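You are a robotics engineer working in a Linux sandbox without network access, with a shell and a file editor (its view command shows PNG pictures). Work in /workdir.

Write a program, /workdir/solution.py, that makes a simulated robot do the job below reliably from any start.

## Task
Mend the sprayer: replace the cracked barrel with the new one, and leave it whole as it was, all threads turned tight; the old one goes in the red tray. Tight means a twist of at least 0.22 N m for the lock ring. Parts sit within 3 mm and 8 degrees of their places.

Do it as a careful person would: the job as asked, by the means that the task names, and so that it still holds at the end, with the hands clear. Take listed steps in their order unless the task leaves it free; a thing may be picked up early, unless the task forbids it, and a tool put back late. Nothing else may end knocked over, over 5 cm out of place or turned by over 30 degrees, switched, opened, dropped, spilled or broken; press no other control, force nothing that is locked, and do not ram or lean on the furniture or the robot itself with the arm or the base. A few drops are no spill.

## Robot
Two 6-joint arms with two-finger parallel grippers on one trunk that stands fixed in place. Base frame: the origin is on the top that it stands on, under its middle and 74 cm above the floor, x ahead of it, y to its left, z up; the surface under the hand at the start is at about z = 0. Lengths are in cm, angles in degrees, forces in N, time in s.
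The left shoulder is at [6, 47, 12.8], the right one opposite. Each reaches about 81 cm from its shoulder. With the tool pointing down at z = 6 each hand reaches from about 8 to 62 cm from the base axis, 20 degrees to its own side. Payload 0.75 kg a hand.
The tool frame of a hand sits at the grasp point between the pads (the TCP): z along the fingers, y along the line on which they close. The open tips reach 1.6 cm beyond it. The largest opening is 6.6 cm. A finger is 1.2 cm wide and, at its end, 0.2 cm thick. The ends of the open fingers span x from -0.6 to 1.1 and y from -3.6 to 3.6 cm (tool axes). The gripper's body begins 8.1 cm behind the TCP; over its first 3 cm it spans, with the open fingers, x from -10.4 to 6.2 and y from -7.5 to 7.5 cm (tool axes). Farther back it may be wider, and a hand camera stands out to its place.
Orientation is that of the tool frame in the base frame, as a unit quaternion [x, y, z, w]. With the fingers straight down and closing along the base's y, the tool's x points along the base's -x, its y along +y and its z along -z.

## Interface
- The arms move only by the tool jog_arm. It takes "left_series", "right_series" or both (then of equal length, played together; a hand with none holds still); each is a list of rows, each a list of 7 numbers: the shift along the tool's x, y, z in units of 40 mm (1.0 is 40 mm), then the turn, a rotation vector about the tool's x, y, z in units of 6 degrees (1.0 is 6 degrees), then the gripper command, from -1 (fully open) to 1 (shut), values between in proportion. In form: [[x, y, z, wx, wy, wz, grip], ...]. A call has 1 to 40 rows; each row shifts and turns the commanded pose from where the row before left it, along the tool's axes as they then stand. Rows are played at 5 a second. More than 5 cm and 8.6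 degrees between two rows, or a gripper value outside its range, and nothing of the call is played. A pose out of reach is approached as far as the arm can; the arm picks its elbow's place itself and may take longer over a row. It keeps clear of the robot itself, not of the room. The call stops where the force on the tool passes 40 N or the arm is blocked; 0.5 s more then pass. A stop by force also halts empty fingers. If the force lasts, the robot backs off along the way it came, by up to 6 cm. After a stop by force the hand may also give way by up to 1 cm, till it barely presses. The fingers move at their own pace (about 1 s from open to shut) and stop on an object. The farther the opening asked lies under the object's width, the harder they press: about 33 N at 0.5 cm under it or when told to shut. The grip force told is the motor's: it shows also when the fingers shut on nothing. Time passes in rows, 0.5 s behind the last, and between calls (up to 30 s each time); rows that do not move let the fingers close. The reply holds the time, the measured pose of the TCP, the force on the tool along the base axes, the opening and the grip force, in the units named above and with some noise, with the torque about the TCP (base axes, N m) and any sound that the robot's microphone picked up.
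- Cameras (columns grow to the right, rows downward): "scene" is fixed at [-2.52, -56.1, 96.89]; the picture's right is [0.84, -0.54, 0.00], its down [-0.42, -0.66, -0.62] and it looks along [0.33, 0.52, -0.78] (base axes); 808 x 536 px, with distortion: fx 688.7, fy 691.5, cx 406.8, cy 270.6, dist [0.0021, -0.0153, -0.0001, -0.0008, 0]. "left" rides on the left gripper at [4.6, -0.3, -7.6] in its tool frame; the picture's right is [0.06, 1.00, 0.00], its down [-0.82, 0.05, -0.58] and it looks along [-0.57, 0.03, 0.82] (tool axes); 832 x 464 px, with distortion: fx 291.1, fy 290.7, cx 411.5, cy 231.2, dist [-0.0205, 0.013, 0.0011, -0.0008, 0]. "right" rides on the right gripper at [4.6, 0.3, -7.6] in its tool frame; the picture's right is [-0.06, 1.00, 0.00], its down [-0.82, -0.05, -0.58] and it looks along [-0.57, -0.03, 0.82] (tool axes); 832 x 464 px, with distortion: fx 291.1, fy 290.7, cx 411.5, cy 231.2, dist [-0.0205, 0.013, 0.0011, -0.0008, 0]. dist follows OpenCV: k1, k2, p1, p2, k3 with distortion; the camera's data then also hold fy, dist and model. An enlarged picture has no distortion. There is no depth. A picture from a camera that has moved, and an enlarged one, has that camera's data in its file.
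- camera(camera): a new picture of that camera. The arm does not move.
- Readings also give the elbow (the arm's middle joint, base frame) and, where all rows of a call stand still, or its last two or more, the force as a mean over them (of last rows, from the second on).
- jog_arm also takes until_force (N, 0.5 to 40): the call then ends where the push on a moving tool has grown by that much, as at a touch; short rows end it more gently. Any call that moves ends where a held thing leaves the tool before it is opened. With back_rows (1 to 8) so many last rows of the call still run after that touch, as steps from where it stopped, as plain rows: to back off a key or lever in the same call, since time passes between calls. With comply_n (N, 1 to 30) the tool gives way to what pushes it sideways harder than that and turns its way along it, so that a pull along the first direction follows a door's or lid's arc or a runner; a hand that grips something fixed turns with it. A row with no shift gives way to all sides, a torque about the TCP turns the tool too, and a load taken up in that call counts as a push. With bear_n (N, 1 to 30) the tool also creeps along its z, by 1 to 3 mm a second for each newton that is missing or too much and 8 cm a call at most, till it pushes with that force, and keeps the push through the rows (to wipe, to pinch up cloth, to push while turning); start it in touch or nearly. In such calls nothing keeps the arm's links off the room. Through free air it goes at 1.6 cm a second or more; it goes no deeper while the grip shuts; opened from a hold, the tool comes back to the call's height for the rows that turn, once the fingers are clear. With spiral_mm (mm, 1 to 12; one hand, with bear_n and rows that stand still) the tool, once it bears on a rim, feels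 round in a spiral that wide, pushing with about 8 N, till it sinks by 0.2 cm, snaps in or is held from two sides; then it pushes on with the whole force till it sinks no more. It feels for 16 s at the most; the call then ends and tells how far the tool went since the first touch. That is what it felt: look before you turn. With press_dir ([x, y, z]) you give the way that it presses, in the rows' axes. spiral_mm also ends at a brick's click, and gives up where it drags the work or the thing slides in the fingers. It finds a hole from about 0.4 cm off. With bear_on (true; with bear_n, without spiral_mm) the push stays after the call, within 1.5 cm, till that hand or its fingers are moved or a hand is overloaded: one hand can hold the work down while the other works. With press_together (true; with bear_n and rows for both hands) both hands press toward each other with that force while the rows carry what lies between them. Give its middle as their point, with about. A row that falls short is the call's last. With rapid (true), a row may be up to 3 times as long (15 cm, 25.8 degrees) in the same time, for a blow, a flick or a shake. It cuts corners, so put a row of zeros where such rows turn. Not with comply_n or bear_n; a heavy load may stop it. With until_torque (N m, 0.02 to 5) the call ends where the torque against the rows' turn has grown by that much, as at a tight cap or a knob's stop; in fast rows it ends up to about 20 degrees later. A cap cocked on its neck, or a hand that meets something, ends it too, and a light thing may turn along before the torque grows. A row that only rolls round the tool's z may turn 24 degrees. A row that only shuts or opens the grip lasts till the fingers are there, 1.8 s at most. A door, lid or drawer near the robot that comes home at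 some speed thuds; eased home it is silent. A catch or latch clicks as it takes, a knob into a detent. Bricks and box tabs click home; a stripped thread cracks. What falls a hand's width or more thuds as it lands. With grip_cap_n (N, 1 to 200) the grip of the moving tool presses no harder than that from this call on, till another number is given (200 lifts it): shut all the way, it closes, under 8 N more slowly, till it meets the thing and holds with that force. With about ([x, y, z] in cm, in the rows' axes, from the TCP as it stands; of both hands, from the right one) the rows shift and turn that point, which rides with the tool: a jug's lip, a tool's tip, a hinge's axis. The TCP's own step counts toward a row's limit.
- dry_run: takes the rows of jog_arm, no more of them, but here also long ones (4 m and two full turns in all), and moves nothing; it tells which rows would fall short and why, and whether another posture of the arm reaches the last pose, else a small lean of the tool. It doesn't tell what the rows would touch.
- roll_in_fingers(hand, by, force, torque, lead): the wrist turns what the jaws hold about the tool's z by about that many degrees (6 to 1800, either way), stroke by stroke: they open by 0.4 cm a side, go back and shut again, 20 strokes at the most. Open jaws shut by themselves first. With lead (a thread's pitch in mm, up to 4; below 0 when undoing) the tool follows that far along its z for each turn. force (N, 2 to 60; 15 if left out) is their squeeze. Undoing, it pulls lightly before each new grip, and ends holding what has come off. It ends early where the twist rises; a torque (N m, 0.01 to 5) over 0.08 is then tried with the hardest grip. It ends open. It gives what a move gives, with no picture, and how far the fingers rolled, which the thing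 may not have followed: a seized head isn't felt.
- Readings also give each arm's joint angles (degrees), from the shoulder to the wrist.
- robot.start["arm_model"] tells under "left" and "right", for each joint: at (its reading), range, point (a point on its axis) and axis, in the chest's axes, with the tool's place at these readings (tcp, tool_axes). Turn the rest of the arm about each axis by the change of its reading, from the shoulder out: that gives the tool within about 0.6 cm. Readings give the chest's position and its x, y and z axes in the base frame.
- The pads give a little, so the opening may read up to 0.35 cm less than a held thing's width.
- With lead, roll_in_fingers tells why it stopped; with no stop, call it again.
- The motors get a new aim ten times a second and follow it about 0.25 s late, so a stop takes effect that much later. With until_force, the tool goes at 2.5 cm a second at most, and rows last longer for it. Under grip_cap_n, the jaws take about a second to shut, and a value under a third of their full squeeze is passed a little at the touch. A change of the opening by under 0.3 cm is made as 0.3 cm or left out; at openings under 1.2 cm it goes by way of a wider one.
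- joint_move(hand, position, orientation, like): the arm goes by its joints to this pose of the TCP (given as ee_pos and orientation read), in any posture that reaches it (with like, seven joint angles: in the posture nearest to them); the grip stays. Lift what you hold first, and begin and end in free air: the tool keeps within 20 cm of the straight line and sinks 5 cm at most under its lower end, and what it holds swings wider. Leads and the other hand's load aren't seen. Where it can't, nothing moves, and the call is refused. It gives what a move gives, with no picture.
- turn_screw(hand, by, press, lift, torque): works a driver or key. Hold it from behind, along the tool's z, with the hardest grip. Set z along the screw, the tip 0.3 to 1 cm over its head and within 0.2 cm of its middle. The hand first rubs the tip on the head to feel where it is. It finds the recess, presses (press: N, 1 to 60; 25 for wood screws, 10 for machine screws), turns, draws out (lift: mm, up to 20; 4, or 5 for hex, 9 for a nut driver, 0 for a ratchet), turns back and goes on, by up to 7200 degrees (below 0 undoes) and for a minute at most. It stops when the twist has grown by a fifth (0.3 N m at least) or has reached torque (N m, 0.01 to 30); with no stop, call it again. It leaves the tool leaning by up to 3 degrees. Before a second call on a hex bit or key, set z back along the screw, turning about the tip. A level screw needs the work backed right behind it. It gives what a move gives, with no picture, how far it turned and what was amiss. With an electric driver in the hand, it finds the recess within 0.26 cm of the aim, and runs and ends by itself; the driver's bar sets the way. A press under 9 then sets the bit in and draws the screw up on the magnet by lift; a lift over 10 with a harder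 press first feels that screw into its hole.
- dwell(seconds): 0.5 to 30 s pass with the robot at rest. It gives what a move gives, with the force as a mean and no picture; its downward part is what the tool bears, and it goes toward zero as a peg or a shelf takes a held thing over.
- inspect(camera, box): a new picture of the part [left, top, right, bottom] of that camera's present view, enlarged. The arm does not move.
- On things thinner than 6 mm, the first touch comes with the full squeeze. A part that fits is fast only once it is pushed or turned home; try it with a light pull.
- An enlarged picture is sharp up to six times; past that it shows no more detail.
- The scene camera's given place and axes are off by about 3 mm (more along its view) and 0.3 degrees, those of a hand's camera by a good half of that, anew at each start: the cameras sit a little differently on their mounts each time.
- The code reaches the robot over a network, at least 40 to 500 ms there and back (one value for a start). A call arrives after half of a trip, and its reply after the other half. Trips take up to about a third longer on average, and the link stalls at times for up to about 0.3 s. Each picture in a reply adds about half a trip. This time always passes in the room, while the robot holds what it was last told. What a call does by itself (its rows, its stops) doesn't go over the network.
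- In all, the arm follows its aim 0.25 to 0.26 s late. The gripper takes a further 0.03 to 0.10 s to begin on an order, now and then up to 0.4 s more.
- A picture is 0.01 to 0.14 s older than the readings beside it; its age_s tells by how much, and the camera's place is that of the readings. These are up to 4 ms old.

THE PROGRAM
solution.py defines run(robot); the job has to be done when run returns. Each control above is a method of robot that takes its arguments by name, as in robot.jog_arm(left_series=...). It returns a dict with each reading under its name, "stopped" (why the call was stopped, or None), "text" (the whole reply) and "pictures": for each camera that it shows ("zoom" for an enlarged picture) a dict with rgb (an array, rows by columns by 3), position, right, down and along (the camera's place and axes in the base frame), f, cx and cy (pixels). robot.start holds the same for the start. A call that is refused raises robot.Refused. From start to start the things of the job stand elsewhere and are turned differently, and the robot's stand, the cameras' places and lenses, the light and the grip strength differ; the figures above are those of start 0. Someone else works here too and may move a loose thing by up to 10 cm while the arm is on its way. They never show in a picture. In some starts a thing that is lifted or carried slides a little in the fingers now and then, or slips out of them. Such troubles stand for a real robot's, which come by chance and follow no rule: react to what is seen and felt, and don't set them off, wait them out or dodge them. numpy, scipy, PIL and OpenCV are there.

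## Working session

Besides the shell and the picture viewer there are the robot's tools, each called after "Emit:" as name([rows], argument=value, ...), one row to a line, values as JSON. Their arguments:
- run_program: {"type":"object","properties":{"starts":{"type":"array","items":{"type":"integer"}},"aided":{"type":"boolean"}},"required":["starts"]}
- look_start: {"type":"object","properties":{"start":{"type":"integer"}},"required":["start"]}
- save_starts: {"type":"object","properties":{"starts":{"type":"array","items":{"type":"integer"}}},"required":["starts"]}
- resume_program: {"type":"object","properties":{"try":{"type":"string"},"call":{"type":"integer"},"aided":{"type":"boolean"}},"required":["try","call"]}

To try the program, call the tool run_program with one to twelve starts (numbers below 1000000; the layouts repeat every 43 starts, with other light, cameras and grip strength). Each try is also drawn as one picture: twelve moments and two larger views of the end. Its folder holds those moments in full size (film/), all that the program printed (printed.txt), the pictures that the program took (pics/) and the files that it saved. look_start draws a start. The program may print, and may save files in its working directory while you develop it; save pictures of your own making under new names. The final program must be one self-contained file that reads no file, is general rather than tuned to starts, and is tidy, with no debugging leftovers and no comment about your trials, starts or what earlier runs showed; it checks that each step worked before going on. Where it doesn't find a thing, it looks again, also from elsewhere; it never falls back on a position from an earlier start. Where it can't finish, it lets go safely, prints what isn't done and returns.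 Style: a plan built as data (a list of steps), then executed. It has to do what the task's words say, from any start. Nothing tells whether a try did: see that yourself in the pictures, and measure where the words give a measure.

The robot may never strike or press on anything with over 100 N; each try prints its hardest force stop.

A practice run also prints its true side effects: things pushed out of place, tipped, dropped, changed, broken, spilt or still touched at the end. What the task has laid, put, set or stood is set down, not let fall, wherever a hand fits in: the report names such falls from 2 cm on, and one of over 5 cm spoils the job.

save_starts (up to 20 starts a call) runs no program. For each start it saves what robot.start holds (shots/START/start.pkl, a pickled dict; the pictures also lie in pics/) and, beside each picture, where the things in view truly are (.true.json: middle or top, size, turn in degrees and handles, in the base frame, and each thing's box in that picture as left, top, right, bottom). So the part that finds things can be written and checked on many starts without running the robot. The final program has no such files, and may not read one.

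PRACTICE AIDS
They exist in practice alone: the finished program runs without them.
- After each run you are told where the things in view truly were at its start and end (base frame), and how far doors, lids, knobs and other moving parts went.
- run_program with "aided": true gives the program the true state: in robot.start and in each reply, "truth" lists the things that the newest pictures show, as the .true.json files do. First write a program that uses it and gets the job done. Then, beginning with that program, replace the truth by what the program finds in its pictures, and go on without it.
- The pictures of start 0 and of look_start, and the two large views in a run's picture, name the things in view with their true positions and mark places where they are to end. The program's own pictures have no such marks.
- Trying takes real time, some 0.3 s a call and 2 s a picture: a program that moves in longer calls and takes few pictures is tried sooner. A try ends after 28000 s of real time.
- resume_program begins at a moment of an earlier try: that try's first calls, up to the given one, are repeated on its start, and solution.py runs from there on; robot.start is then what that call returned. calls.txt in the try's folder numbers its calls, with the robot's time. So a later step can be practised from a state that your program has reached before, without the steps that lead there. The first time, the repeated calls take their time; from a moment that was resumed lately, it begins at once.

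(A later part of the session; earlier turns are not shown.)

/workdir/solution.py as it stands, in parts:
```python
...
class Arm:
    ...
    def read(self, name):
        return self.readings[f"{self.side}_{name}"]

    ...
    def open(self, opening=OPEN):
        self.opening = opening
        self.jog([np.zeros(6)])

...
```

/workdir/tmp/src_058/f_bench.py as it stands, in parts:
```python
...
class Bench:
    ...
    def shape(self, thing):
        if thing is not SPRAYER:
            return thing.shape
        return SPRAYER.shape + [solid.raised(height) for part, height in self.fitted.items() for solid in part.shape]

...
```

```bash
cd /workdir; cat src/e_kin.py | cut -c1-125
```

```text
# ---------------------------------------------------------------- the robot's build

SHOULDERS = {"left": vec(6, 47, 12.8), "right": vec(6, -47, 12.8)}
MIRRORS = {"left": vec(-1, 1, 1, -1, 1, -1), "right": np.ones(6)}
UPPER_ARM, FOREARM, HAND, ELBOW_BEND = 30.59, 30.0, 19.98, 11.25
JOINT_LOW, JOINT_HIGH = vec(-120, -95, 26, -165, 14, -168), vec(120, 64, 165, 165, 120, 168)
JOINT_STEPS = vec(2.5, 2.5, 3, 6, 6, 10)
SHOULDER_ROOM = 12.0  # the robot won't bring a palm much nearer to its shoulder
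OPEN = 6.6
CAMERA_PLACE = vec(4.6, 0, -7.6)

# Balls (x, y, z, radius) that cover the gripper, in its tool frame; a finger's y counts from its pad.
FINGER_BALLS = np.array([(0.1, 0.2, 1.1, 0.6), (0, 0.4, -0.2, 0.85), (0, 0.8, -1.8, 1.15),
                         (0, 1.3, -3.7, 1.6), (0, 2.0, -6.2, 2.2)])
PALM_BALLS = np.array([(4.4, 0, -8.8, 1.9), (-8.0, 0, -10.4, 3.0), (-4.5, 0, -11.5, 2.4), (0, 0, -14.0, 3.6),
                       (0, 0, -18.0, 3.6)] + [(0, y, -10.4, 3.2) for y in (-4.8, 0, 4.8)])
# What a finger and its mount hide from the hand's camera.
FINGER_HULLS = [np.array([(0.7, 0, 1.6), (-0.6, 0, 1.6), (0.7, 0.2, 1.6), (1.45, 3.0, -3.6),
                          (-2.0, 0.5, -6.5), (-2.0, 3.0, -6.5)]),
                np.array([(1.85, 1.8, -3.8), (1.85, 6.5, -3.8), (-2.0, 1.8, -6.5), (-2.0, 7.0, -6.5)])]
# The edge of a finger as that camera sees it.
FINGER_EDGE = np.array([(1.18, 2.06, -1.0), (0.88, 0.05, 1.6), (-0.1, 0, 1.6), (-0.62, 0, -1.5)])
# The camera post between the arms, and the arms' feet.
TRUNK = [Cone((0, 0, 0), (0, 0, 9.5), 5.3, 4.2, "black"), Cone((0, 0, 8), (-16.5, 0, 56.5), 3.0, 3.0, "black"),
         Cone((-15.5, 0, 56), (-12.5, 0, 73), 4.0, 8.0, "black")]
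for _foot in SHOULDERS.values():
    TRUNK += [Cone(_foot * (1, 1, 0), _foot * (1, 1, 0.7), 11.5, 5.0, "black"),
              Block(_foot * (1, 1, 0) - (21, 5.5, 0), _foot * (1, 1, 0) + (0, 5.5, 4.5), "black")]


def mount_error(view, opening):
    """How far a hand's camera sits off its given place, by where the dark fingers show in its view
    (taken in the tool's axes). None if they don't stand out."""
    along = np.tile(np.diff(FINGER_EDGE, axis=0), (8, 1))
    shares = np.linspace(0.12, 0.88, 8).repeat(3)[:, None]
    points = np.tile(FINGER_EDGE[:-1], (8, 1)) + shares * along + (0, opening / 2, 0)
    points, along = np.vstack([points, points * (1, -1, 1)]), np.vstack([along, along * (-1, 1, -1)])
    normals = unit(view.project(points + 0.01 * along) - view.project(points))[:, ::-1] * (-1, 1)
    error = np.zeros(3)
    for step, count, gap in ((0.15, 6, 3.0), (0.05, 3, 1.5), (0.015, 3, 1.0)):
        trials = error + step * np.array(list(itertools.product(range(-count, count + 1), repeat=3)))
        pixels = view.project(points - trials[:, None])
        steps = (view.sample(pixels + gap * normals) - view.sample(pixels - gap * normals))[..., 0]
        scores = np.sqrt(steps.clip(0)).mean(axis=1)
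        error = trials[scores.argmax()]
    return error if scores.max() > 0.33 else None


def about(axis, angles):
    """Rotations about y (axis 1) or z (axis 2), one for each angle."""
    i, j = (axis + 1) % 3, (axis + 2) % 3
    R = np.tile(np.eye(3), (len(angles), 1, 1))
    R[:, i, i] = R[:, j, j] = np.cos(np.radians(angles))
    R[:, j, i] = np.sin(np.radians(angles))
    R[:, i, j] = -R[:, j, i]
    return R


def links(side, postures):
    """Top of the upper arm, elbow, wrist, TCP and tool axes for rows of six joint angles."""
    q = np.atleast_2d(postures).T
    swung = about(2, q[0])
    top = SHOULDERS[side] + UPPER_ARM * (swung @ about(1, q[1]))[:, :, 2]
    elbow = SHOULDERS[side] + UPPER_ARM * (swung @ about(1, q[1] + ELBOW_BEND))[:, :, 2]
    forearm = swung @ about(1, q[1] + q[2])
    wrist = elbow + FOREARM * forearm[:, :, 2]
    axes = forearm @ about(2, q[3]) @ about(1, q[4]) @ about(2, q[5])
    return top, elbow, wrist, wrist + HAND * axes[:, :, 2], axes


def tool_at(side, posture):
    tcp, axes = links(side, posture)[3:]
    return Pose(tcp[0], axes[0])


def posture_for(side, tool):
    """Joint angles that reach a pose, or None. The wrist is always bent the same way,
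    so that it never has to pass its dead point."""
    wrist = tool.p - HAND * tool.axis - SHOULDERS[side]
    cosine = (wrist @ wrist - UPPER_ARM ** 2 - FOREARM ** 2) / (2 * UPPER_ARM * FOREARM)
    if abs(cosine) > 1:
        return None
    bend = np.arccos(cosine)
    lean = (np.arctan2(length(wrist[:2]), wrist[2])
            - np.arctan2(FOREARM * np.sin(bend), UPPER_ARM + FOREARM * np.cos(bend)))
    arm = vec(bearing(wrist), np.degrees(lean) - ELBOW_BEND, np.degrees(bend) + ELBOW_BEND)
    M = (spin(arm[0]) @ turn([0, arm[1] + arm[2], 0])).T @ tool.R
    hand = vec(bearing(M[:, 2]), np.degrees(np.arccos(np.clip(M[2, 2], -1, 1))), bearing(M[2] * (-1, 1, 0)))
    posture = np.r_[arm, hand]
    return posture if (posture > JOINT_LOW).all() and (posture < JOINT_HIGH).all() else None


def postures_for(side, tools):
    """The postures through a row of poses, or None if the arm can't go smoothly through them all."""
    postures = []
    for tool in tools:
        posture = posture_for(side, tool)
        if posture is None or postures and np.abs(posture - postures[-1]).max() > 50:
            return None
        postures.append(posture)
    return np.array(postures)


def strain(side, postures):
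    """How near each posture comes to the joints' limits and brings the palm to the shoulder, and how twisted it is."""
    margins = np.minimum(postures - JOINT_LOW, JOINT_HIGH - postures)
    tcp, axes = links(side, postures)[3:]
    palm = tcp[:, None] + PALM_BALLS[1:, :3] @ axes.transpose(0, 2, 1)
    room = (np.linalg.norm(palm - SHOULDERS[side], axis=2) - PALM_BALLS[1:, 3]).min(axis=1)
    return ((15 - margins).clip(0).sum(axis=1) / 10 + 2 * (SHOULDER_ROOM - room).clip(0)
            + np.abs(postures[:, 3:6:2]).sum(axis=1) / 300)


def lifted(side, posture, height, drawn_in):
    """A posture with the hand at least so high, and drawn toward the shoulder as far as that takes."""
    tool = tool_at(side, posture)
    inward = unit((SHOULDERS[side] - tool.p) * (1, 1, 0))
    for distance in range(drawn_in, 32, 2):
        found = posture_for(side, tool.raised(max(0, height - tool.p[2])).shifted(distance * inward))
        if found is not None:
            return found
    return posture


def along_corners(corners):
    """Postures on the straight lines from each corner to the next, about 2 cm of the tool's way apart."""
    return np.vstack([np.linspace(a, b, int(np.abs((b - a) / JOINT_STEPS).max()) + 2)
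                      for a, b in zip(corners, corners[1:])])


def arm_balls(side, postures, opening, load=()):
    """Balls that cover the arm in each posture: the fingers first, then the load, then the rest."""
    top, elbow, wrist, tcp, axes = links(side, postures)
    finger = FINGER_BALLS + (0, opening / 2, 0, 0)
    local = np.vstack([finger, finger * (1, -1, 1, 1), np.reshape(load, (-1, 4)), PALM_BALLS])
    hand = tcp[:, None] + local[:, :3] @ axes.transpose(0, 2, 1)
    shares = np.linspace(0, 1, 7)[None, :, None]
    forearm = wrist[:, None] + shares * (elbow - wrist)[:, None]
    upper = top[:, None] + shares * (SHOULDERS[side] - top)[:, None]
    centres = np.concatenate([hand, forearm, upper], axis=1)
    radii = np.r_[local[:, 3], 3.6, 4.4, 4.4, 3.8, 3.8, 4.4, 5.4, 4.6, [3.6] * 6]
    return np.concatenate([centres, np.broadcast_to(radii[:, None], centres.shape[:2] + (1,))], axis=2)
```

```bash
cd /workdir; python3 - <<'E'
import ast,re,collections
s=open('solution.py').read(); t=ast.parse(s)
words=collections.Counter(re.findall(r'\w+',s))
names=set()
for n in ast.walk(t):
    if isinstance(n,(ast.FunctionDef,ast.ClassDef)): names.add(n.name)
    if isinstance(n,ast.Name) and isinstance(n.ctx,ast.Store): names.add(n.id)
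    if isinstance(n,ast.Attribute) and isinstance(n.ctx,ast.Store): names.add(n.attr)
    if isinstance(n,ast.alias): names.add(n.asname or n.name)
print('used once:',[n for n in names if words[n]<2])
print('suspects:',[l for l in s.split('\n') if re.search(r'\bopen\(["\']|truth|pickle|imwrite|TODO|debug|trial start|start \d',l)])
print([l.strip() for l in s.split('\n') if 'print(' in l])
E
grep -n "^$" solution.py | awk -F: 'NR>2 && $1==p+1 && p==q+1 {print "3 blank at", $1} {q=p; p=$1}'; tail -5 solution.py
```

```text
used once: ['__len__', '__bool__', '__call__', '__matmul__']
suspects: []
['print("something is in the sprayer\'s way back, so it stays short of where it stood")', 'print("while letting go:", trouble)', 'print(f"{name}: {trouble}")', 'print("not done:", "; ".join(step[0] for step in steps[index:]))', 'print("done:", name)']
        print("done:", name)


def run(robot):
    carry_out(Job(robot), PLAN)
```

Emit:
run_program(starts=[32,33,34,35,36,37,38,39,40,41,42,70], aided=false)

```text
start 32: the program ran to its end; ended at 570 s after 331 calls; force stops 0; side effects: none; picture: runs/059_start32/film.png
truly, at the start (base frame, cm): hand sprayer middle [36.6, -7.0, 7.9], turned -109.0 degrees; barrel middle [20.6, -3.1, 5.3], turned 25.0 degrees; dosing cup middle [36.7, -6.8, 18.5], turned -109.0 degrees; lock ring middle [36.7, -6.8, 15.9], turned -109.0 degrees; scrap top [17.6, 11.5, 0.4], turned -65.0 degrees; red tray middle [17.6, 11.5, 1.2], turned -65.0 degrees; leaflet middle [56.3, -8.0, 13.3], turned -90.0 degrees; trap funnel middle [22.9, -45.0, 2.2], turned -90.0 degrees; trap roof middle [38.4, -45.0, 0.9], turned -90.0 degrees
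truly, at the end (base frame, cm): hand sprayer middle [36.3, -6.3, 7.9], turned -107.0 degrees; dosing cup middle [36.4, -6.0, 18.5], turned -108.0 degrees; lock ring middle [36.4, -6.1, 15.9], turned -79.0 degrees; cracked barrel middle [17.7, 11.3, 5.7], turned -140.0 degrees; scrap top [17.6, 11.5, 0.4], turned -65.0 degrees; trap funnel middle [22.9, -45.0, 2.2], turned -90.0 degrees; trap bucket middle [29.4, -60.0, 4.3], turned -90.0 degrees; trap roof middle [38.4, -45.0, 0.9], turned -90.0 degrees; leaflet middle [56.5, -60.0, 13.3], turned -90.0 degrees; leaflet middle [57.5, 46.0, 69.3], turned -90.0 degrees; lure basket middle [23.9, -77.5, 2.2], turned -90.0 degrees
done: look over the table
done: choose a place to work
done: bring the new barrel within reach
done: slide the sprayer there and steady it
done: take off the dosing cup
done: take out the plunger
done: unscrew the lock ring
done: put the cracked barrel in the red tray
done: put in the new barrel
done: put on the lock ring
done: turn the lock ring tight
done: put in the plunger
done: put on the dosing cup
done: slide the sprayer back and see that it is whole
done: see that the cracked barrel is still in the tray
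done: take the hands clear

start 33: the program ran to its end; ended at 553 s after 319 calls; force stops 0; side effects: none; picture: runs/059_start33/film.png
truly, at the start (base frame, cm): hand sprayer middle [24.3, -3.6, 7.9], turned -96.0 degrees; barrel middle [30.1, -18.9, 5.8], turned 180.0 degrees; dosing cup middle [24.4, -3.4, 18.5], turned -96.0 degrees; lock ring middle [24.4, -3.4, 15.9], turned -96.0 degrees; scrap top [25.7, 18.7, 0.4], turned -106.0 degrees; red tray middle [25.7, 18.7, 1.2], turned -106.0 degrees; leaflet middle [52.9, -1.1, 13.3], turned -82.0 degrees; trap funnel middle [22.9, -40.0, 2.2], turned -90.0 degrees; trap roof middle [38.4, -40.0, 0.9], turned -90.0 degrees
truly, at the end (base frame, cm): hand sprayer middle [23.8, -3.2, 7.9], turned -95.0 degrees; dosing cup middle [23.8, -3.2, 18.5], turned -96.0 degrees; lock ring middle [23.8, -3.1, 15.9], turned -97.0 degrees; cracked barrel middle [25.6, 18.6, 5.7], turned -121.0 degrees; scrap top [25.7, 18.7, 0.4], turned -106.0 degrees; trap bucket middle [29.4, -55.0, 4.3], turned -90.0 degrees; trap funnel middle [22.9, -40.0, 2.2], turned -90.0 degrees; trap roof middle [38.4, -40.0, 0.9], turned -90.0 degrees; leaflet middle [56.5, -55.0, 13.3], turned -90.0 degrees; lure basket middle [23.9, -72.5, 2.2], turned -90.0 degrees; red tray middle [25.7, 18.7, 1.2], turned -106.0 degrees
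done: look over the table
done: choose a place to work
done: bring the new barrel within reach
done: slide the sprayer there and steady it
done: take off the dosing cup
done: take out the plunger
done: unscrew the lock ring
done: put the cracked barrel in the red tray
done: put in the new barrel
done: put on the lock ring
done: turn the lock ring tight
done: put in the plunger
done: put on the dosing cup
done: slide the sprayer back and see that it is whole
done: see that the cracked barrel is still in the tray
done: take the hands clear

start 34: the program ran to its end; ended at 612 s after 324 calls; force stops 0; side effects: none; picture: runs/059_start34/film.png
truly, at the start (base frame, cm): hand sprayer middle [29.1, -10.7, 7.9], turned -105.0 degrees; barrel middle [45.2, -10.7, 5.3], turned -90.0 degrees; dosing cup middle [29.1, -10.6, 18.5], turned -105.0 degrees; lock ring middle [29.1, -10.6, 15.9], turned -105.0 degrees; scrap top [22.9, 12.9, 0.4], turned -117.0 degrees; trap funnel middle [27.9, -40.0, 2.2], turned -90.0 degrees; trap roof middle [43.4, -40.0, 0.9], turned -90.0 degrees; leaflet middle [59.7, -7.8, 13.3], turned -91.0 degrees; leaflet middle [62.5, 51.0, 69.3], turned -90.0 degrees
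truly, at the end (base frame, cm): hand sprayer middle [28.4, -10.1, 7.9], turned -104.0 degrees; dosing cup middle [28.4, -9.9, 18.5], turned -103.0 degrees; lock ring middle [28.4, -10.0, 15.9], turned -97.0 degrees; cracked barrel middle [22.9, 12.9, 5.7], turned -71.0 degrees; scrap top [22.9, 12.9, 0.4], turned -117.0 degrees; trap bucket middle [34.4, -55.0, 4.3], turned -90.0 degrees; trap funnel middle [27.9, -40.0, 2.2], turned -90.0 degrees; trap roof middle [43.4, -40.0, 0.9], turned -90.0 degrees; lure basket middle [28.9, -72.5, 2.2], turned -90.0 degrees; leaflet middle [61.5, -55.0, 13.3], turned -90.0 degrees
done: look over the table
done: choose a place to work
done: bring the new barrel within reach
done: slide the sprayer there and steady it
done: take off the dosing cup
done: take out the plunger
done: unscrew the lock ring
done: put the cracked barrel in the red tray
done: put in the new barrel
done: put on the lock ring
done: turn the lock ring tight
done: put in the plunger
done: put on the dosing cup
done: slide the sprayer back and see that it is whole
done: see that the cracked barrel is still in the tray
done: take the hands clear

start 35: the program ran to its end; ended at 666 s after 330 calls; force stops 0; side effects: none; picture: runs/059_start35/film.png
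truly, at the start (base frame, cm): hand sprayer middle [34.8, -11.2, 7.9], turned -109.0 degrees; barrel middle [15.5, -34.2, 5.3], turned 126.0 degrees; dosing cup middle [34.9, -11.1, 18.5], turned -109.0 degrees; lock ring middle [34.9, -11.1, 15.9], turned -109.0 degrees; scrap top [31.9, 13.9, 0.4], turned -85.0 degrees; trap funnel middle [22.9, -45.0, 2.2], turned -90.0 degrees; leaflet middle [55.4, -9.6, 13.3], turned -90.0 degrees; trap roof middle [38.4, -45.0, 0.9], turned -90.0 degrees
truly, at the end (base frame, cm): hand sprayer middle [35.2, -11.1, 7.9], turned -109.0 degrees; dosing cup middle [35.2, -11.0, 18.5], turned -107.0 degrees; lock ring middle [35.2, -10.9, 15.9], turned -107.0 degrees; cracked barrel middle [32.0, 14.0, 5.7], turned -39.0 degrees; scrap top [31.9, 13.9, 0.4], turned -85.0 degrees; trap funnel middle [22.9, -45.0, 2.2], turned -90.0 degrees; trap bucket middle [29.4, -60.0, 4.3], turned -90.0 degrees; trap roof middle [38.4, -45.0, 0.9], turned -90.0 degrees; leaflet middle [56.5, -60.0, 13.3], turned -90.0 degrees; lure basket middle [23.9, -77.5, 2.2], turned -90.0 degrees
done: look over the table
done: choose a place to work
done: bring the new barrel within reach
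done: slide the sprayer there and steady it
done: take off the dosing cup
done: take out the plunger
done: unscrew the lock ring
done: put the cracked barrel in the red tray
done: put in the new barrel
done: put on the lock ring
done: turn the lock ring tight
done: put in the plunger
done: put on the dosing cup
done: slide the sprayer back and see that it is whole
done: see that the cracked barrel is still in the tray
done: take the hands clear

start 36: the program ran to its end; ended at 615 s after 323 calls; force stops 0; side effects: none; picture: runs/059_start36/film.png
truly, at the start (base frame, cm): hand sprayer middle [21.4, -5.8, 7.9], turned -85.0 degrees; barrel middle [18.9, -22.1, 5.3], turned 40.0 degrees; dosing cup middle [21.3, -5.6, 18.5], turned -85.0 degrees; lock ring middle [21.3, -5.6, 15.9], turned -85.0 degrees; scrap top [31.9, 19.8, 0.4], turned -85.0 degrees; trap funnel middle [27.9, -40.0, 2.2], turned -90.0 degrees; trap roof middle [43.4, -40.0, 0.9], turned -90.0 degrees; leaflet middle [56.5, -5.2, 13.3], turned -92.0 degrees; red tray middle [31.9, 19.8, 1.2], turned -85.0 degrees; trap bucket middle [34.4, -55.0, 4.3], turned -90.0 degrees
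truly, at the end (base frame, cm): hand sprayer middle [19.6, -5.8, 7.9], turned -83.0 degrees; dosing cup middle [19.6, -5.6, 18.5], turned -81.0 degrees; lock ring middle [19.6, -5.6, 15.9], turned -60.0 degrees; cracked barrel middle [32.0, 19.8, 5.7], turned -69.0 degrees; scrap top [31.9, 19.8, 0.4], turned -85.0 degrees; trap bucket middle [34.4, -55.0, 4.3], turned -90.0 degrees; trap funnel middle [27.9, -40.0, 2.2], turned -90.0 degrees; trap roof middle [43.4, -40.0, 0.9], turned -90.0 degrees; lure basket middle [28.9, -72.5, 2.2], turned -90.0 degrees; leaflet middle [61.5, -55.0, 13.3], turned -90.0 degrees; red tray middle [31.9, 19.8, 1.2], turned -85.0 degrees
done: look over the table
done: choose a place to work
done: bring the new barrel within reach
done: slide the sprayer there and steady it
done: take off the dosing cup
done: take out the plunger
done: unscrew the lock ring
done: put the cracked barrel in the red tray
done: put in the new barrel
done: put on the lock ring
done: turn the lock ring tight
done: put in the plunger
done: put on the dosing cup
done: slide the sprayer back and see that it is whole
done: see that the cracked barrel is still in the tray
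done: take the hands clear

start 37: the program ran to its end; ended at 637 s after 338 calls; force stops 0; side effects: none; picture: runs/059_start37/film.png
truly, at the start (base frame, cm): hand sprayer middle [27.4, -11.9, 7.9], turned -19.0 degrees; barrel middle [34.9, -26.5, 5.8], turned 116.0 degrees; dosing cup middle [27.3, -11.9, 18.5], turned -19.0 degrees; lock ring middle [27.3, -11.9, 15.9], turned -19.0 degrees; scrap top [22.5, 9.9, 0.4], turned -106.0 degrees; leaflet middle [54.0, -12.3, 13.3], turned -84.0 degrees; trap funnel middle [22.9, -45.0, 2.2], turned -90.0 degrees; leaflet middle [57.5, 46.0, 69.3], turned -90.0 degrees; trap roof middle [38.4, -45.0, 0.9], turned -90.0 degrees
truly, at the end (base frame, cm): hand sprayer middle [26.8, -11.2, 7.9], turned -17.0 degrees; dosing cup middle [26.7, -11.2, 18.5], turned -18.0 degrees; lock ring middle [26.7, -11.2, 15.9], turned 9.0 degrees; cracked barrel middle [22.4, 9.6, 5.7], turned 119.0 degrees; scrap top [22.5, 9.9, 0.4], turned -106.0 degrees; trap funnel middle [22.9, -45.0, 2.2], turned -90.0 degrees; trap bucket middle [29.4, -60.0, 4.3], turned -90.0 degrees; trap roof middle [38.4, -45.0, 0.9], turned -90.0 degrees; leaflet middle [56.5, -60.0, 13.3], turned -90.0 degrees; leaflet middle [57.5, 46.0, 69.3], turned -90.0 degrees; lure basket middle [23.9, -77.5, 2.2], turned -90.0 degrees
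done: look over the table
done: choose a place to work
done: bring the new barrel within reach
done: slide the sprayer there and steady it
done: take off the dosing cup
done: take out the plunger
done: unscrew the lock ring
done: put the cracked barrel in the red tray
done: put in the new barrel
done: put on the lock ring
done: turn the lock ring tight
done: put in the plunger
done: put on the dosing cup
done: slide the sprayer back and see that it is whole
done: see that the cracked barrel is still in the tray
done: take the hands clear

start 38: the program ran to its end; ended at 642 s after 325 calls; force stops 0; side effects: none; picture: runs/059_start38/film.png
truly, at the start (base frame, cm): hand sprayer middle [36.0, -6.8, 7.9], turned -65.0 degrees; barrel middle [38.1, -29.1, 5.3], turned 45.0 degrees; dosing cup middle [35.9, -6.7, 18.5], turned -65.0 degrees; lock ring middle [35.9, -6.7, 15.9], turned -65.0 degrees; scrap top [27.8, 15.0, 0.4], turned -105.0 degrees; trap funnel middle [27.9, -40.0, 2.2], turned -90.0 degrees; leaflet middle [58.1, -5.7, 13.3], turned -95.0 degrees; trap roof middle [43.4, -40.0, 0.9], turned -90.0 degrees; leaflet middle [62.5, 51.0, 69.3], turned -90.0 degrees
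truly, at the end (base frame, cm): hand sprayer middle [36.5, -6.5, 7.9], turned -66.0 degrees; dosing cup middle [36.4, -6.3, 18.5], turned -66.0 degrees; lock ring middle [36.5, -6.4, 15.9], turned -40.0 degrees; cracked barrel middle [27.8, 14.9, 5.7], turned -29.0 degrees; scrap top [27.8, 15.0, 0.4], turned -105.0 degrees; trap bucket middle [34.4, -55.0, 4.3], turned -90.0 degrees; trap funnel middle [27.9, -40.0, 2.2], turned -90.0 degrees; trap roof middle [43.4, -40.0, 0.9], turned -90.0 degrees; lure basket middle [28.9, -72.5, 2.2], turned -90.0 degrees; leaflet middle [61.5, -55.0, 13.3], turned -90.0 degrees
done: look over the table
done: choose a place to work
done: bring the new barrel within reach
done: slide the sprayer there and steady it
done: take off the dosing cup
done: take out the plunger
done: unscrew the lock ring
done: put the cracked barrel in the red tray
done: put in the new barrel
done: put on the lock ring
done: turn the lock ring tight
done: put in the plunger
done: put on the dosing cup
done: slide the sprayer back and see that it is whole
done: see that the cracked barrel is still in the tray
done: take the hands clear

start 39: the program ran to its end; ended at 573 s after 327 calls; force stops 0; side effects: none; picture: runs/059_start39/film.png
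truly, at the start (base frame, cm): hand sprayer middle [27.0, -13.5, 7.9], turned -87.0 degrees; barrel middle [37.2, -6.6, 5.3], turned -8.0 degrees; dosing cup middle [27.0, -13.4, 18.5], turned -87.0 degrees; lock ring middle [27.0, -13.4, 15.9], turned -87.0 degrees; scrap top [24.1, 17.2, 0.4], turned -77.0 degrees; trap funnel middle [27.9, -40.0, 2.2], turned -90.0 degrees; trap roof middle [43.4, -40.0, 0.9], turned -90.0 degrees; trap bucket middle [34.4, -55.0, 4.3], turned -90.0 degrees; red tray middle [24.1, 17.2, 1.2], turned -77.0 degrees; leaflet middle [62.5, 51.0, 69.3], turned -90.0 degrees
truly, at the end (base frame, cm): hand sprayer middle [24.2, -13.7, 7.9], turned -74.0 degrees; dosing cup middle [24.1, -13.5, 18.5], turned -76.0 degrees; lock ring middle [24.1, -13.6, 15.9], turned -50.0 degrees; cracked barrel middle [24.3, 17.2, 5.7], turned -61.0 degrees; scrap top [24.1, 17.2, 0.4], turned -77.0 degrees; trap bucket middle [34.4, -55.0, 4.3], turned -90.0 degrees; trap funnel middle [27.9, -40.0, 2.2], turned -90.0 degrees; trap roof middle [43.4, -40.0, 0.9], turned -90.0 degrees; lure basket middle [28.9, -72.5, 2.2], turned -90.0 degrees; leaflet middle [61.5, -55.0, 13.3], turned -90.0 degrees; red tray middle [24.1, 17.2, 1.2], turned -77.0 degrees
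done: look over the table
done: choose a place to work
done: bring the new barrel within reach
done: slide the sprayer there and steady it
done: take off the dosing cup
done: take out the plunger
done: unscrew the lock ring
done: put the cracked barrel in the red tray
done: put in the new barrel
done: put on the lock ring
done: turn the lock ring tight
done: put in the plunger
done: put on the dosing cup
done: slide the sprayer back and see that it is whole
done: see that the cracked barrel is still in the tray
done: take the hands clear

start 40: the program ran to its end; ended at 582 s after 333 calls; force stops 0; side effects: none; picture: runs/059_start40/film.png
truly, at the start (base frame, cm): hand sprayer middle [30.0, 0.7, 7.9], turned -90.0 degrees; barrel middle [10.3, -21.6, 5.3], turned 47.0 degrees; dosing cup middle [30.0, 0.8, 18.5], turned -90.0 degrees; lock ring middle [30.0, 0.8, 15.9], turned -90.0 degrees; scrap top [16.2, 21.9, 0.4], turned -111.0 degrees; trap bucket middle [24.4, -50.0, 4.3], turned -90.0 degrees; leaflet middle [49.3, 10.2, 13.3], turned -93.0 degrees; leaflet middle [51.5, -50.0, 13.3], turned -90.0 degrees; trap roof middle [33.4, -35.0, 0.9], turned -90.0 degrees; trap funnel middle [17.9, -35.0, 2.2], turned -90.0 degrees; red tray middle [16.2, 21.9, 1.2], turned -111.0 degrees
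truly, at the end (base frame, cm): hand sprayer middle [29.3, 0.7, 7.9], turned -90.0 degrees; dosing cup middle [29.3, 0.8, 18.5], turned -90.0 degrees; lock ring middle [29.3, 0.8, 15.9], turned -60.0 degrees; cracked barrel middle [16.1, 21.8, 5.7], turned -125.0 degrees; scrap top [16.2, 21.9, 0.4], turned -111.0 degrees; trap bucket middle [24.4, -50.0, 4.3], turned -90.0 degrees; leaflet middle [51.5, -50.0, 13.3], turned -90.0 degrees; trap funnel middle [17.9, -35.0, 2.2], turned -90.0 degrees; trap roof middle [33.4, -35.0, 0.9], turned -90.0 degrees; red tray middle [16.2, 21.9, 1.2], turned -111.0 degrees
done: look over the table
done: choose a place to work
done: bring the new barrel within reach
done: slide the sprayer there and steady it
done: take off the dosing cup
done: take out the plunger
done: unscrew the lock ring
done: put the cracked barrel in the red tray
done: put in the new barrel
done: put on the lock ring
done: turn the lock ring tight
done: put in the plunger
done: put on the dosing cup
done: slide the sprayer back and see that it is whole
done: see that the cracked barrel is still in the tray
done: take the hands clear

start 41: the program ran to its end; ended at 627 s after 337 calls; force stops 0; side effects: none; picture: runs/059_start41/film.png
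truly, at the start (base frame, cm): hand sprayer middle [36.5, -12.5, 7.9], turned -69.0 degrees; barrel middle [18.4, -32.9, 5.3], turned -4.0 degrees; dosing cup middle [36.5, -12.4, 18.5], turned -69.0 degrees; lock ring middle [36.5, -12.4, 15.9], turned -69.0 degrees; scrap top [30.0, 10.2, 0.4], turned -86.0 degrees; trap funnel middle [22.9, -45.0, 2.2], turned -90.0 degrees; trap roof middle [38.4, -45.0, 0.9], turned -90.0 degrees; trap bucket middle [29.4, -60.0, 4.3], turned -90.0 degrees; leaflet middle [56.3, -8.0, 13.3], turned -90.0 degrees
truly, at the end (base frame, cm): hand sprayer middle [35.1, -11.7, 7.9], turned -67.0 degrees; dosing cup middle [35.1, -11.6, 18.5], turned -67.0 degrees; lock ring middle [35.1, -11.5, 15.9], turned -50.0 degrees; cracked barrel middle [29.9, 10.2, 5.7], turned -41.0 degrees; scrap top [30.0, 10.2, 0.4], turned -86.0 degrees; trap funnel middle [22.9, -45.0, 2.2], turned -90.0 degrees; trap bucket middle [29.4, -60.0, 4.3], turned -90.0 degrees; trap roof middle [38.4, -45.0, 0.9], turned -90.0 degrees; leaflet middle [56.5, -60.0, 13.3], turned -90.0 degrees; lure basket middle [23.9, -77.5, 2.2], turned -90.0 degrees
done: look over the table
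done: choose a place to work
done: bring the new barrel within reach
done: slide the sprayer there and steady it
done: take off the dosing cup
done: take out the plunger
done: unscrew the lock ring
done: put the cracked barrel in the red tray
done: put in the new barrel
done: put on the lock ring
done: turn the lock ring tight
done: put in the plunger
done: put on the dosing cup
done: slide the sprayer back and see that it is whole
done: see that the cracked barrel is still in the tray
done: take the hands clear

start 42: the program ran to its end; ended at 668 s after 364 calls; force stops 0; side effects: none; picture: runs/059_start42/film.png
truly, at the start (base frame, cm): hand sprayer middle [19.3, 6.8, 7.9], turned -62.0 degrees; barrel middle [8.7, -10.1, 5.3], turned -25.0 degrees; dosing cup middle [19.3, 6.9, 18.5], turned -62.0 degrees; lock ring middle [19.3, 6.9, 15.9], turned -62.0 degrees; scrap top [21.8, 27.4, 0.4], turned -105.0 degrees; trap bucket middle [24.4, -45.0, 4.3], turned -90.0 degrees; leaflet middle [51.5, -45.0, 13.3], turned -90.0 degrees; red tray middle [21.8, 27.4, 1.2], turned -105.0 degrees; leaflet middle [48.2, 13.4, 13.3], turned -92.0 degrees; trap roof middle [33.4, -30.0, 0.9], turned -90.0 degrees; trap funnel middle [17.9, -30.0, 2.2], turned -90.0 degrees
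truly, at the end (base frame, cm): hand sprayer middle [18.4, 6.9, 7.9], turned -62.0 degrees; dosing cup middle [18.3, 7.1, 18.5], turned -61.0 degrees; lock ring middle [18.3, 7.0, 15.9], turned -42.0 degrees; cracked barrel middle [21.9, 27.3, 5.7], turned -29.0 degrees; scrap top [21.8, 27.4, 0.4], turned -105.0 degrees; trap bucket middle [24.4, -45.0, 4.3], turned -90.0 degrees; leaflet middle [51.5, -45.0, 13.3], turned -90.0 degrees; trap funnel middle [17.9, -30.0, 2.2], turned -90.0 degrees; trap roof middle [33.4, -30.0, 0.9], turned -90.0 degrees; red tray middle [21.8, 27.4, 1.2], turned -105.0 degrees
done: look over the table
done: choose a place to work
done: bring the new barrel within reach
done: slide the sprayer there and steady it
done: take off the dosing cup
done: take out the plunger
done: unscrew the lock ring
done: put the cracked barrel in the red tray
done: put in the new barrel
done: put on the lock ring
done: turn the lock ring tight
done: put in the plunger
done: put on the dosing cup
slide the sprayer back and see that it is whole: the dosing cup has come off
done: slide the sprayer back and see that it is whole
done: see that the cracked barrel is still in the tray
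done: take the hands clear

start 70: the program ran to its end; ended at 587 s after 326 calls; force stops 0; side effects: none; picture: runs/059_start70/film.png
truly, at the start (base frame, cm): hand sprayer middle [31.5, 7.5, 7.9], turned -20.0 degrees; barrel middle [19.6, -13.3, 5.3], turned 145.0 degrees; dosing cup middle [31.4, 7.6, 18.5], turned -20.0 degrees; lock ring middle [31.4, 7.6, 15.9], turned -20.0 degrees; scrap top [32.6, 28.1, 0.4], turned -112.0 degrees; trap bucket middle [34.4, -40.0, 4.3], turned -90.0 degrees; lure basket middle [28.9, -57.5, 2.2], turned -90.0 degrees; red tray middle [32.6, 28.1, 1.2], turned -112.0 degrees; trap funnel middle [27.9, -25.0, 2.2], turned -90.0 degrees; leaflet middle [60.1, 22.7, 13.3], turned -86.0 degrees; leaflet middle [61.5, -40.0, 13.3], turned -90.0 degrees; trap roof middle [43.4, -25.0, 0.9], turned -90.0 degrees
truly, at the end (base frame, cm): hand sprayer middle [32.1, 6.8, 7.9], turned -22.0 degrees; dosing cup middle [32.0, 6.9, 18.5], turned -22.0 degrees; lock ring middle [32.0, 6.9, 15.9], turned -12.0 degrees; cracked barrel middle [31.2, 28.5, 5.7], turned 22.0 degrees; scrap top [32.6, 28.1, 0.4], turned -112.0 degrees; trap bucket middle [34.4, -40.0, 4.3], turned -90.0 degrees; lure basket middle [28.9, -57.5, 2.2], turned -90.0 degrees; trap funnel middle [27.9, -25.0, 2.2], turned -90.0 degrees; red tray middle [32.6, 28.1, 1.2], turned -112.0 degrees; leaflet middle [61.5, -40.0, 13.3], turned -90.0 degrees; trap roof middle [43.4, -25.0, 0.9], turned -90.0 degrees
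done: look over the table
done: choose a place to work
done: bring the new barrel within reach
done: slide the sprayer there and steady it
done: take off the dosing cup
done: take out the plunger
done: unscrew the lock ring
done: put the cracked barrel in the red tray
done: put in the new barrel
done: put on the lock ring
done: turn the lock ring tight
done: put in the plunger
done: put on the dosing cup
done: slide the sprayer back and see that it is whole
done: see that the cracked barrel is still in the tray
done: take the hands clear
```

```bash
cd /workdir; cmp solution.py runs/059_start42/solution.py && echo "solution.py is the tested build"; ls runs/059_start42; wc -l runs/059_start42/calls.txt; sed -n '1,6p' runs/059_start42/calls.txt | cut -c1-260; echo ...; tail -75 runs/059_start42/calls.txt | cut -c1-200; ls runs/059_start42/pics | grep png | tail -32 | tr '\n' ' '
```

```text
solution.py is the tested build
calls.txt
film
film.png
pics
printed.txt
solution.py
364 runs/059_start42/calls.txt
1 2.4 s jog_arm
2 2.5 s camera
3 15.5 s jog_arm
4 15.6 s camera
5 20.0 s jog_arm
6 23.0 s jog_arm
...
290 525.4 s jog_arm
291 526.7 s jog_arm
292 526.8 s camera
293 528.3 s jog_arm
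294 529.4 s jog_arm
295 532.0 s jog_arm
296 533.8 s jog_arm
297 540.6 s jog_arm
298 540.7 s camera
299 542.6 s jog_arm
300 542.7 s camera
301 544.9 s jog_arm
302 545.7 s jog_arm
303 548.6 s jog_arm
304 550.6 s jog_arm
305 552.6 s jog_arm
306 554.6 s jog_arm
307 554.7 s camera
308 557.8 s jog_arm
309 557.8 s camera
310 560.5 s jog_arm
311 560.5 s camera
312 562.0 s jog_arm
313 564.2 s jog_arm
314 566.6 s jog_arm
315 566.6 s camera
316 566.9 s camera
317 569.2 s jog_arm
318 570.7 s jog_arm
319 572.3 s jog_arm
320 573.7 s jog_arm
321 574.9 s jog_arm
322 577.0 s jog_arm
323 580.2 s jog_arm
324 580.2 s camera
325 581.5 s jog_arm
326 581.5 s camera
327 582.9 s jog_arm
328 583.9 s jog_arm
329 587.8 s jog_arm
330 590.8 s jog_arm
331 590.9 s camera
332 600.0 s jog_arm
333 600.0 s camera
334 612.4 s jog_arm
335 612.5 s camera
336 613.7 s camera
337 616.8 s jog_arm
338 618.1 s jog_arm
339 619.5 s jog_arm
340 620.9 s jog_arm
341 623.7 s jog_arm
342 624.9 s jog_arm
343 624.9 s camera
344 633.3 s jog_arm
345 634.9 s jog_arm
346 635.0 s camera
347 640.0 s camera
348 643.0 s jog_arm
349 643.1 s camera
350 645.8 s jog_arm
351 645.9 s camera
352 647.7 s jog_arm
353 648.9 s jog_arm
354 651.0 s jog_arm
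355 655.8 s jog_arm
356 655.8 s camera
357 657.1 s jog_arm
358 657.1 s camera
359 661.7 s jog_arm
360 664.1 s jog_arm
361 664.2 s camera
362 665.5 s jog_arm
363 665.5 s camera
364 668.4 s jog_arm
271_left.png 285_left.png 287_left.png 304_left.png 307_left.png 314_left.png 317_left.png 328_left.png 330_left.png 333_left.png 339_left.png 341_left.png 349_left.png 351_left.png 353_scene.png 357_right.png 358_right.png 366_right.png 368_right.png 374_left.png 376_scene.png 378_right.png 379_right.png 386_left.png 390_left.png 391_left.png 393_left.png 395_scene.png 400_right.png 402_right.png 405_left.png 407_left.png 
```

View /workdir/runs/059_start42/film.png

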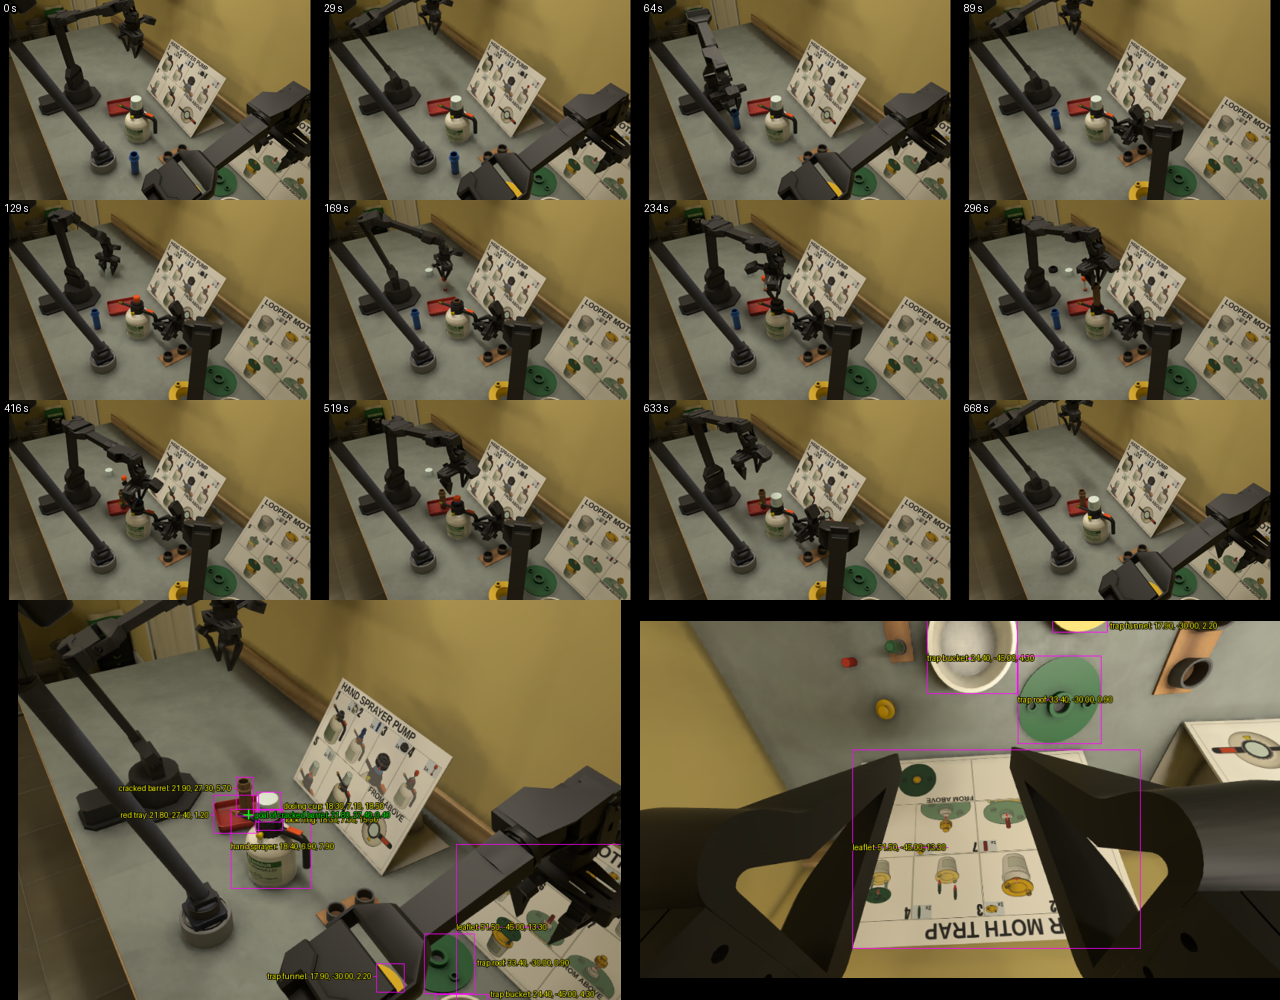

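```bash
cd /workdir; python3 - <<'E'
import cv2,numpy as np,glob
d='runs/059_start42/pics/'
ims=[]
for n in '349_left 351_left 366_right 368_right 374_left 390_left 391_left 400_right 402_right'.split():
    im=cv2.resize(cv2.imread(d+n+'.png'),(624,348)); cv2.putText(im,n,(6,22),0,0.7,(0,255,255),2); ims.append(im)
cv2.imwrite('tmp/cup42.png',np.vstack([np.hstack(ims[k:k+3]) for k in (0,3,6)]))
ims=[]
for s in [32,33,34,35,36,37,38,39,40,41,42,70]:
    im=cv2.imread(f'runs/059_start{s}/film.png')[400:600,960:1280]
    fs=sorted(glob.glob(f'runs/059_start{s}/film/*'))
    if s==32: print(fs)
    sc=[f for f in fs if cv2.imread(f) is not None and cv2.imread(f).shape[:2]==(536,808)]
    im=cv2.imread(sc[-1]) if sc else im
    im=cv2.resize(im,(485,322)); cv2.putText(im,str(s),(6,24),0,0.8,(0,255,255),2); ims.append(im)
cv2.imwrite('tmp/ends59.png',np.vstack([np.hstack(ims[k:k+4]) for k in (0,4,8)]))
E
for s in 32 33 34 35 36 37 38 39 40 41 42 70; do echo -n "$s: done $(grep -c '^done' runs/059_start$s/printed.txt); other: "; grep -v '^done' runs/059_start$s/printed.txt | tr '\n' ' '; echo; done
```

```text
['runs/059_start32/film/00_0s.png', 'runs/059_start32/film/01_25s.png', 'runs/059_start32/film/02_57s.png', 'runs/059_start32/film/03_78s.png', 'runs/059_start32/film/04_102s.png', 'runs/059_start32/film/05_130s.png', 'runs/059_start32/film/06_188s.png', 'runs/059_start32/film/07_239s.png', 'runs/059_start32/film/08_298s.png', 'runs/059_start32/film/09_371s.png', 'runs/059_start32/film/10_516s.png', 'runs/059_start32/film/11_570s.png']
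32: done 16; other: 
33: done 16; other: 
34: done 16; other: 
35: done 16; other: 
36: done 16; other: 
37: done 16; other: 
38: done 16; other: 
39: done 16; other: 
40: done 16; other: 
41: done 16; other: 
42: done 16; other: slide the sprayer back and see that it is whole: the dosing cup has come off 
70: done 16; other: 
```

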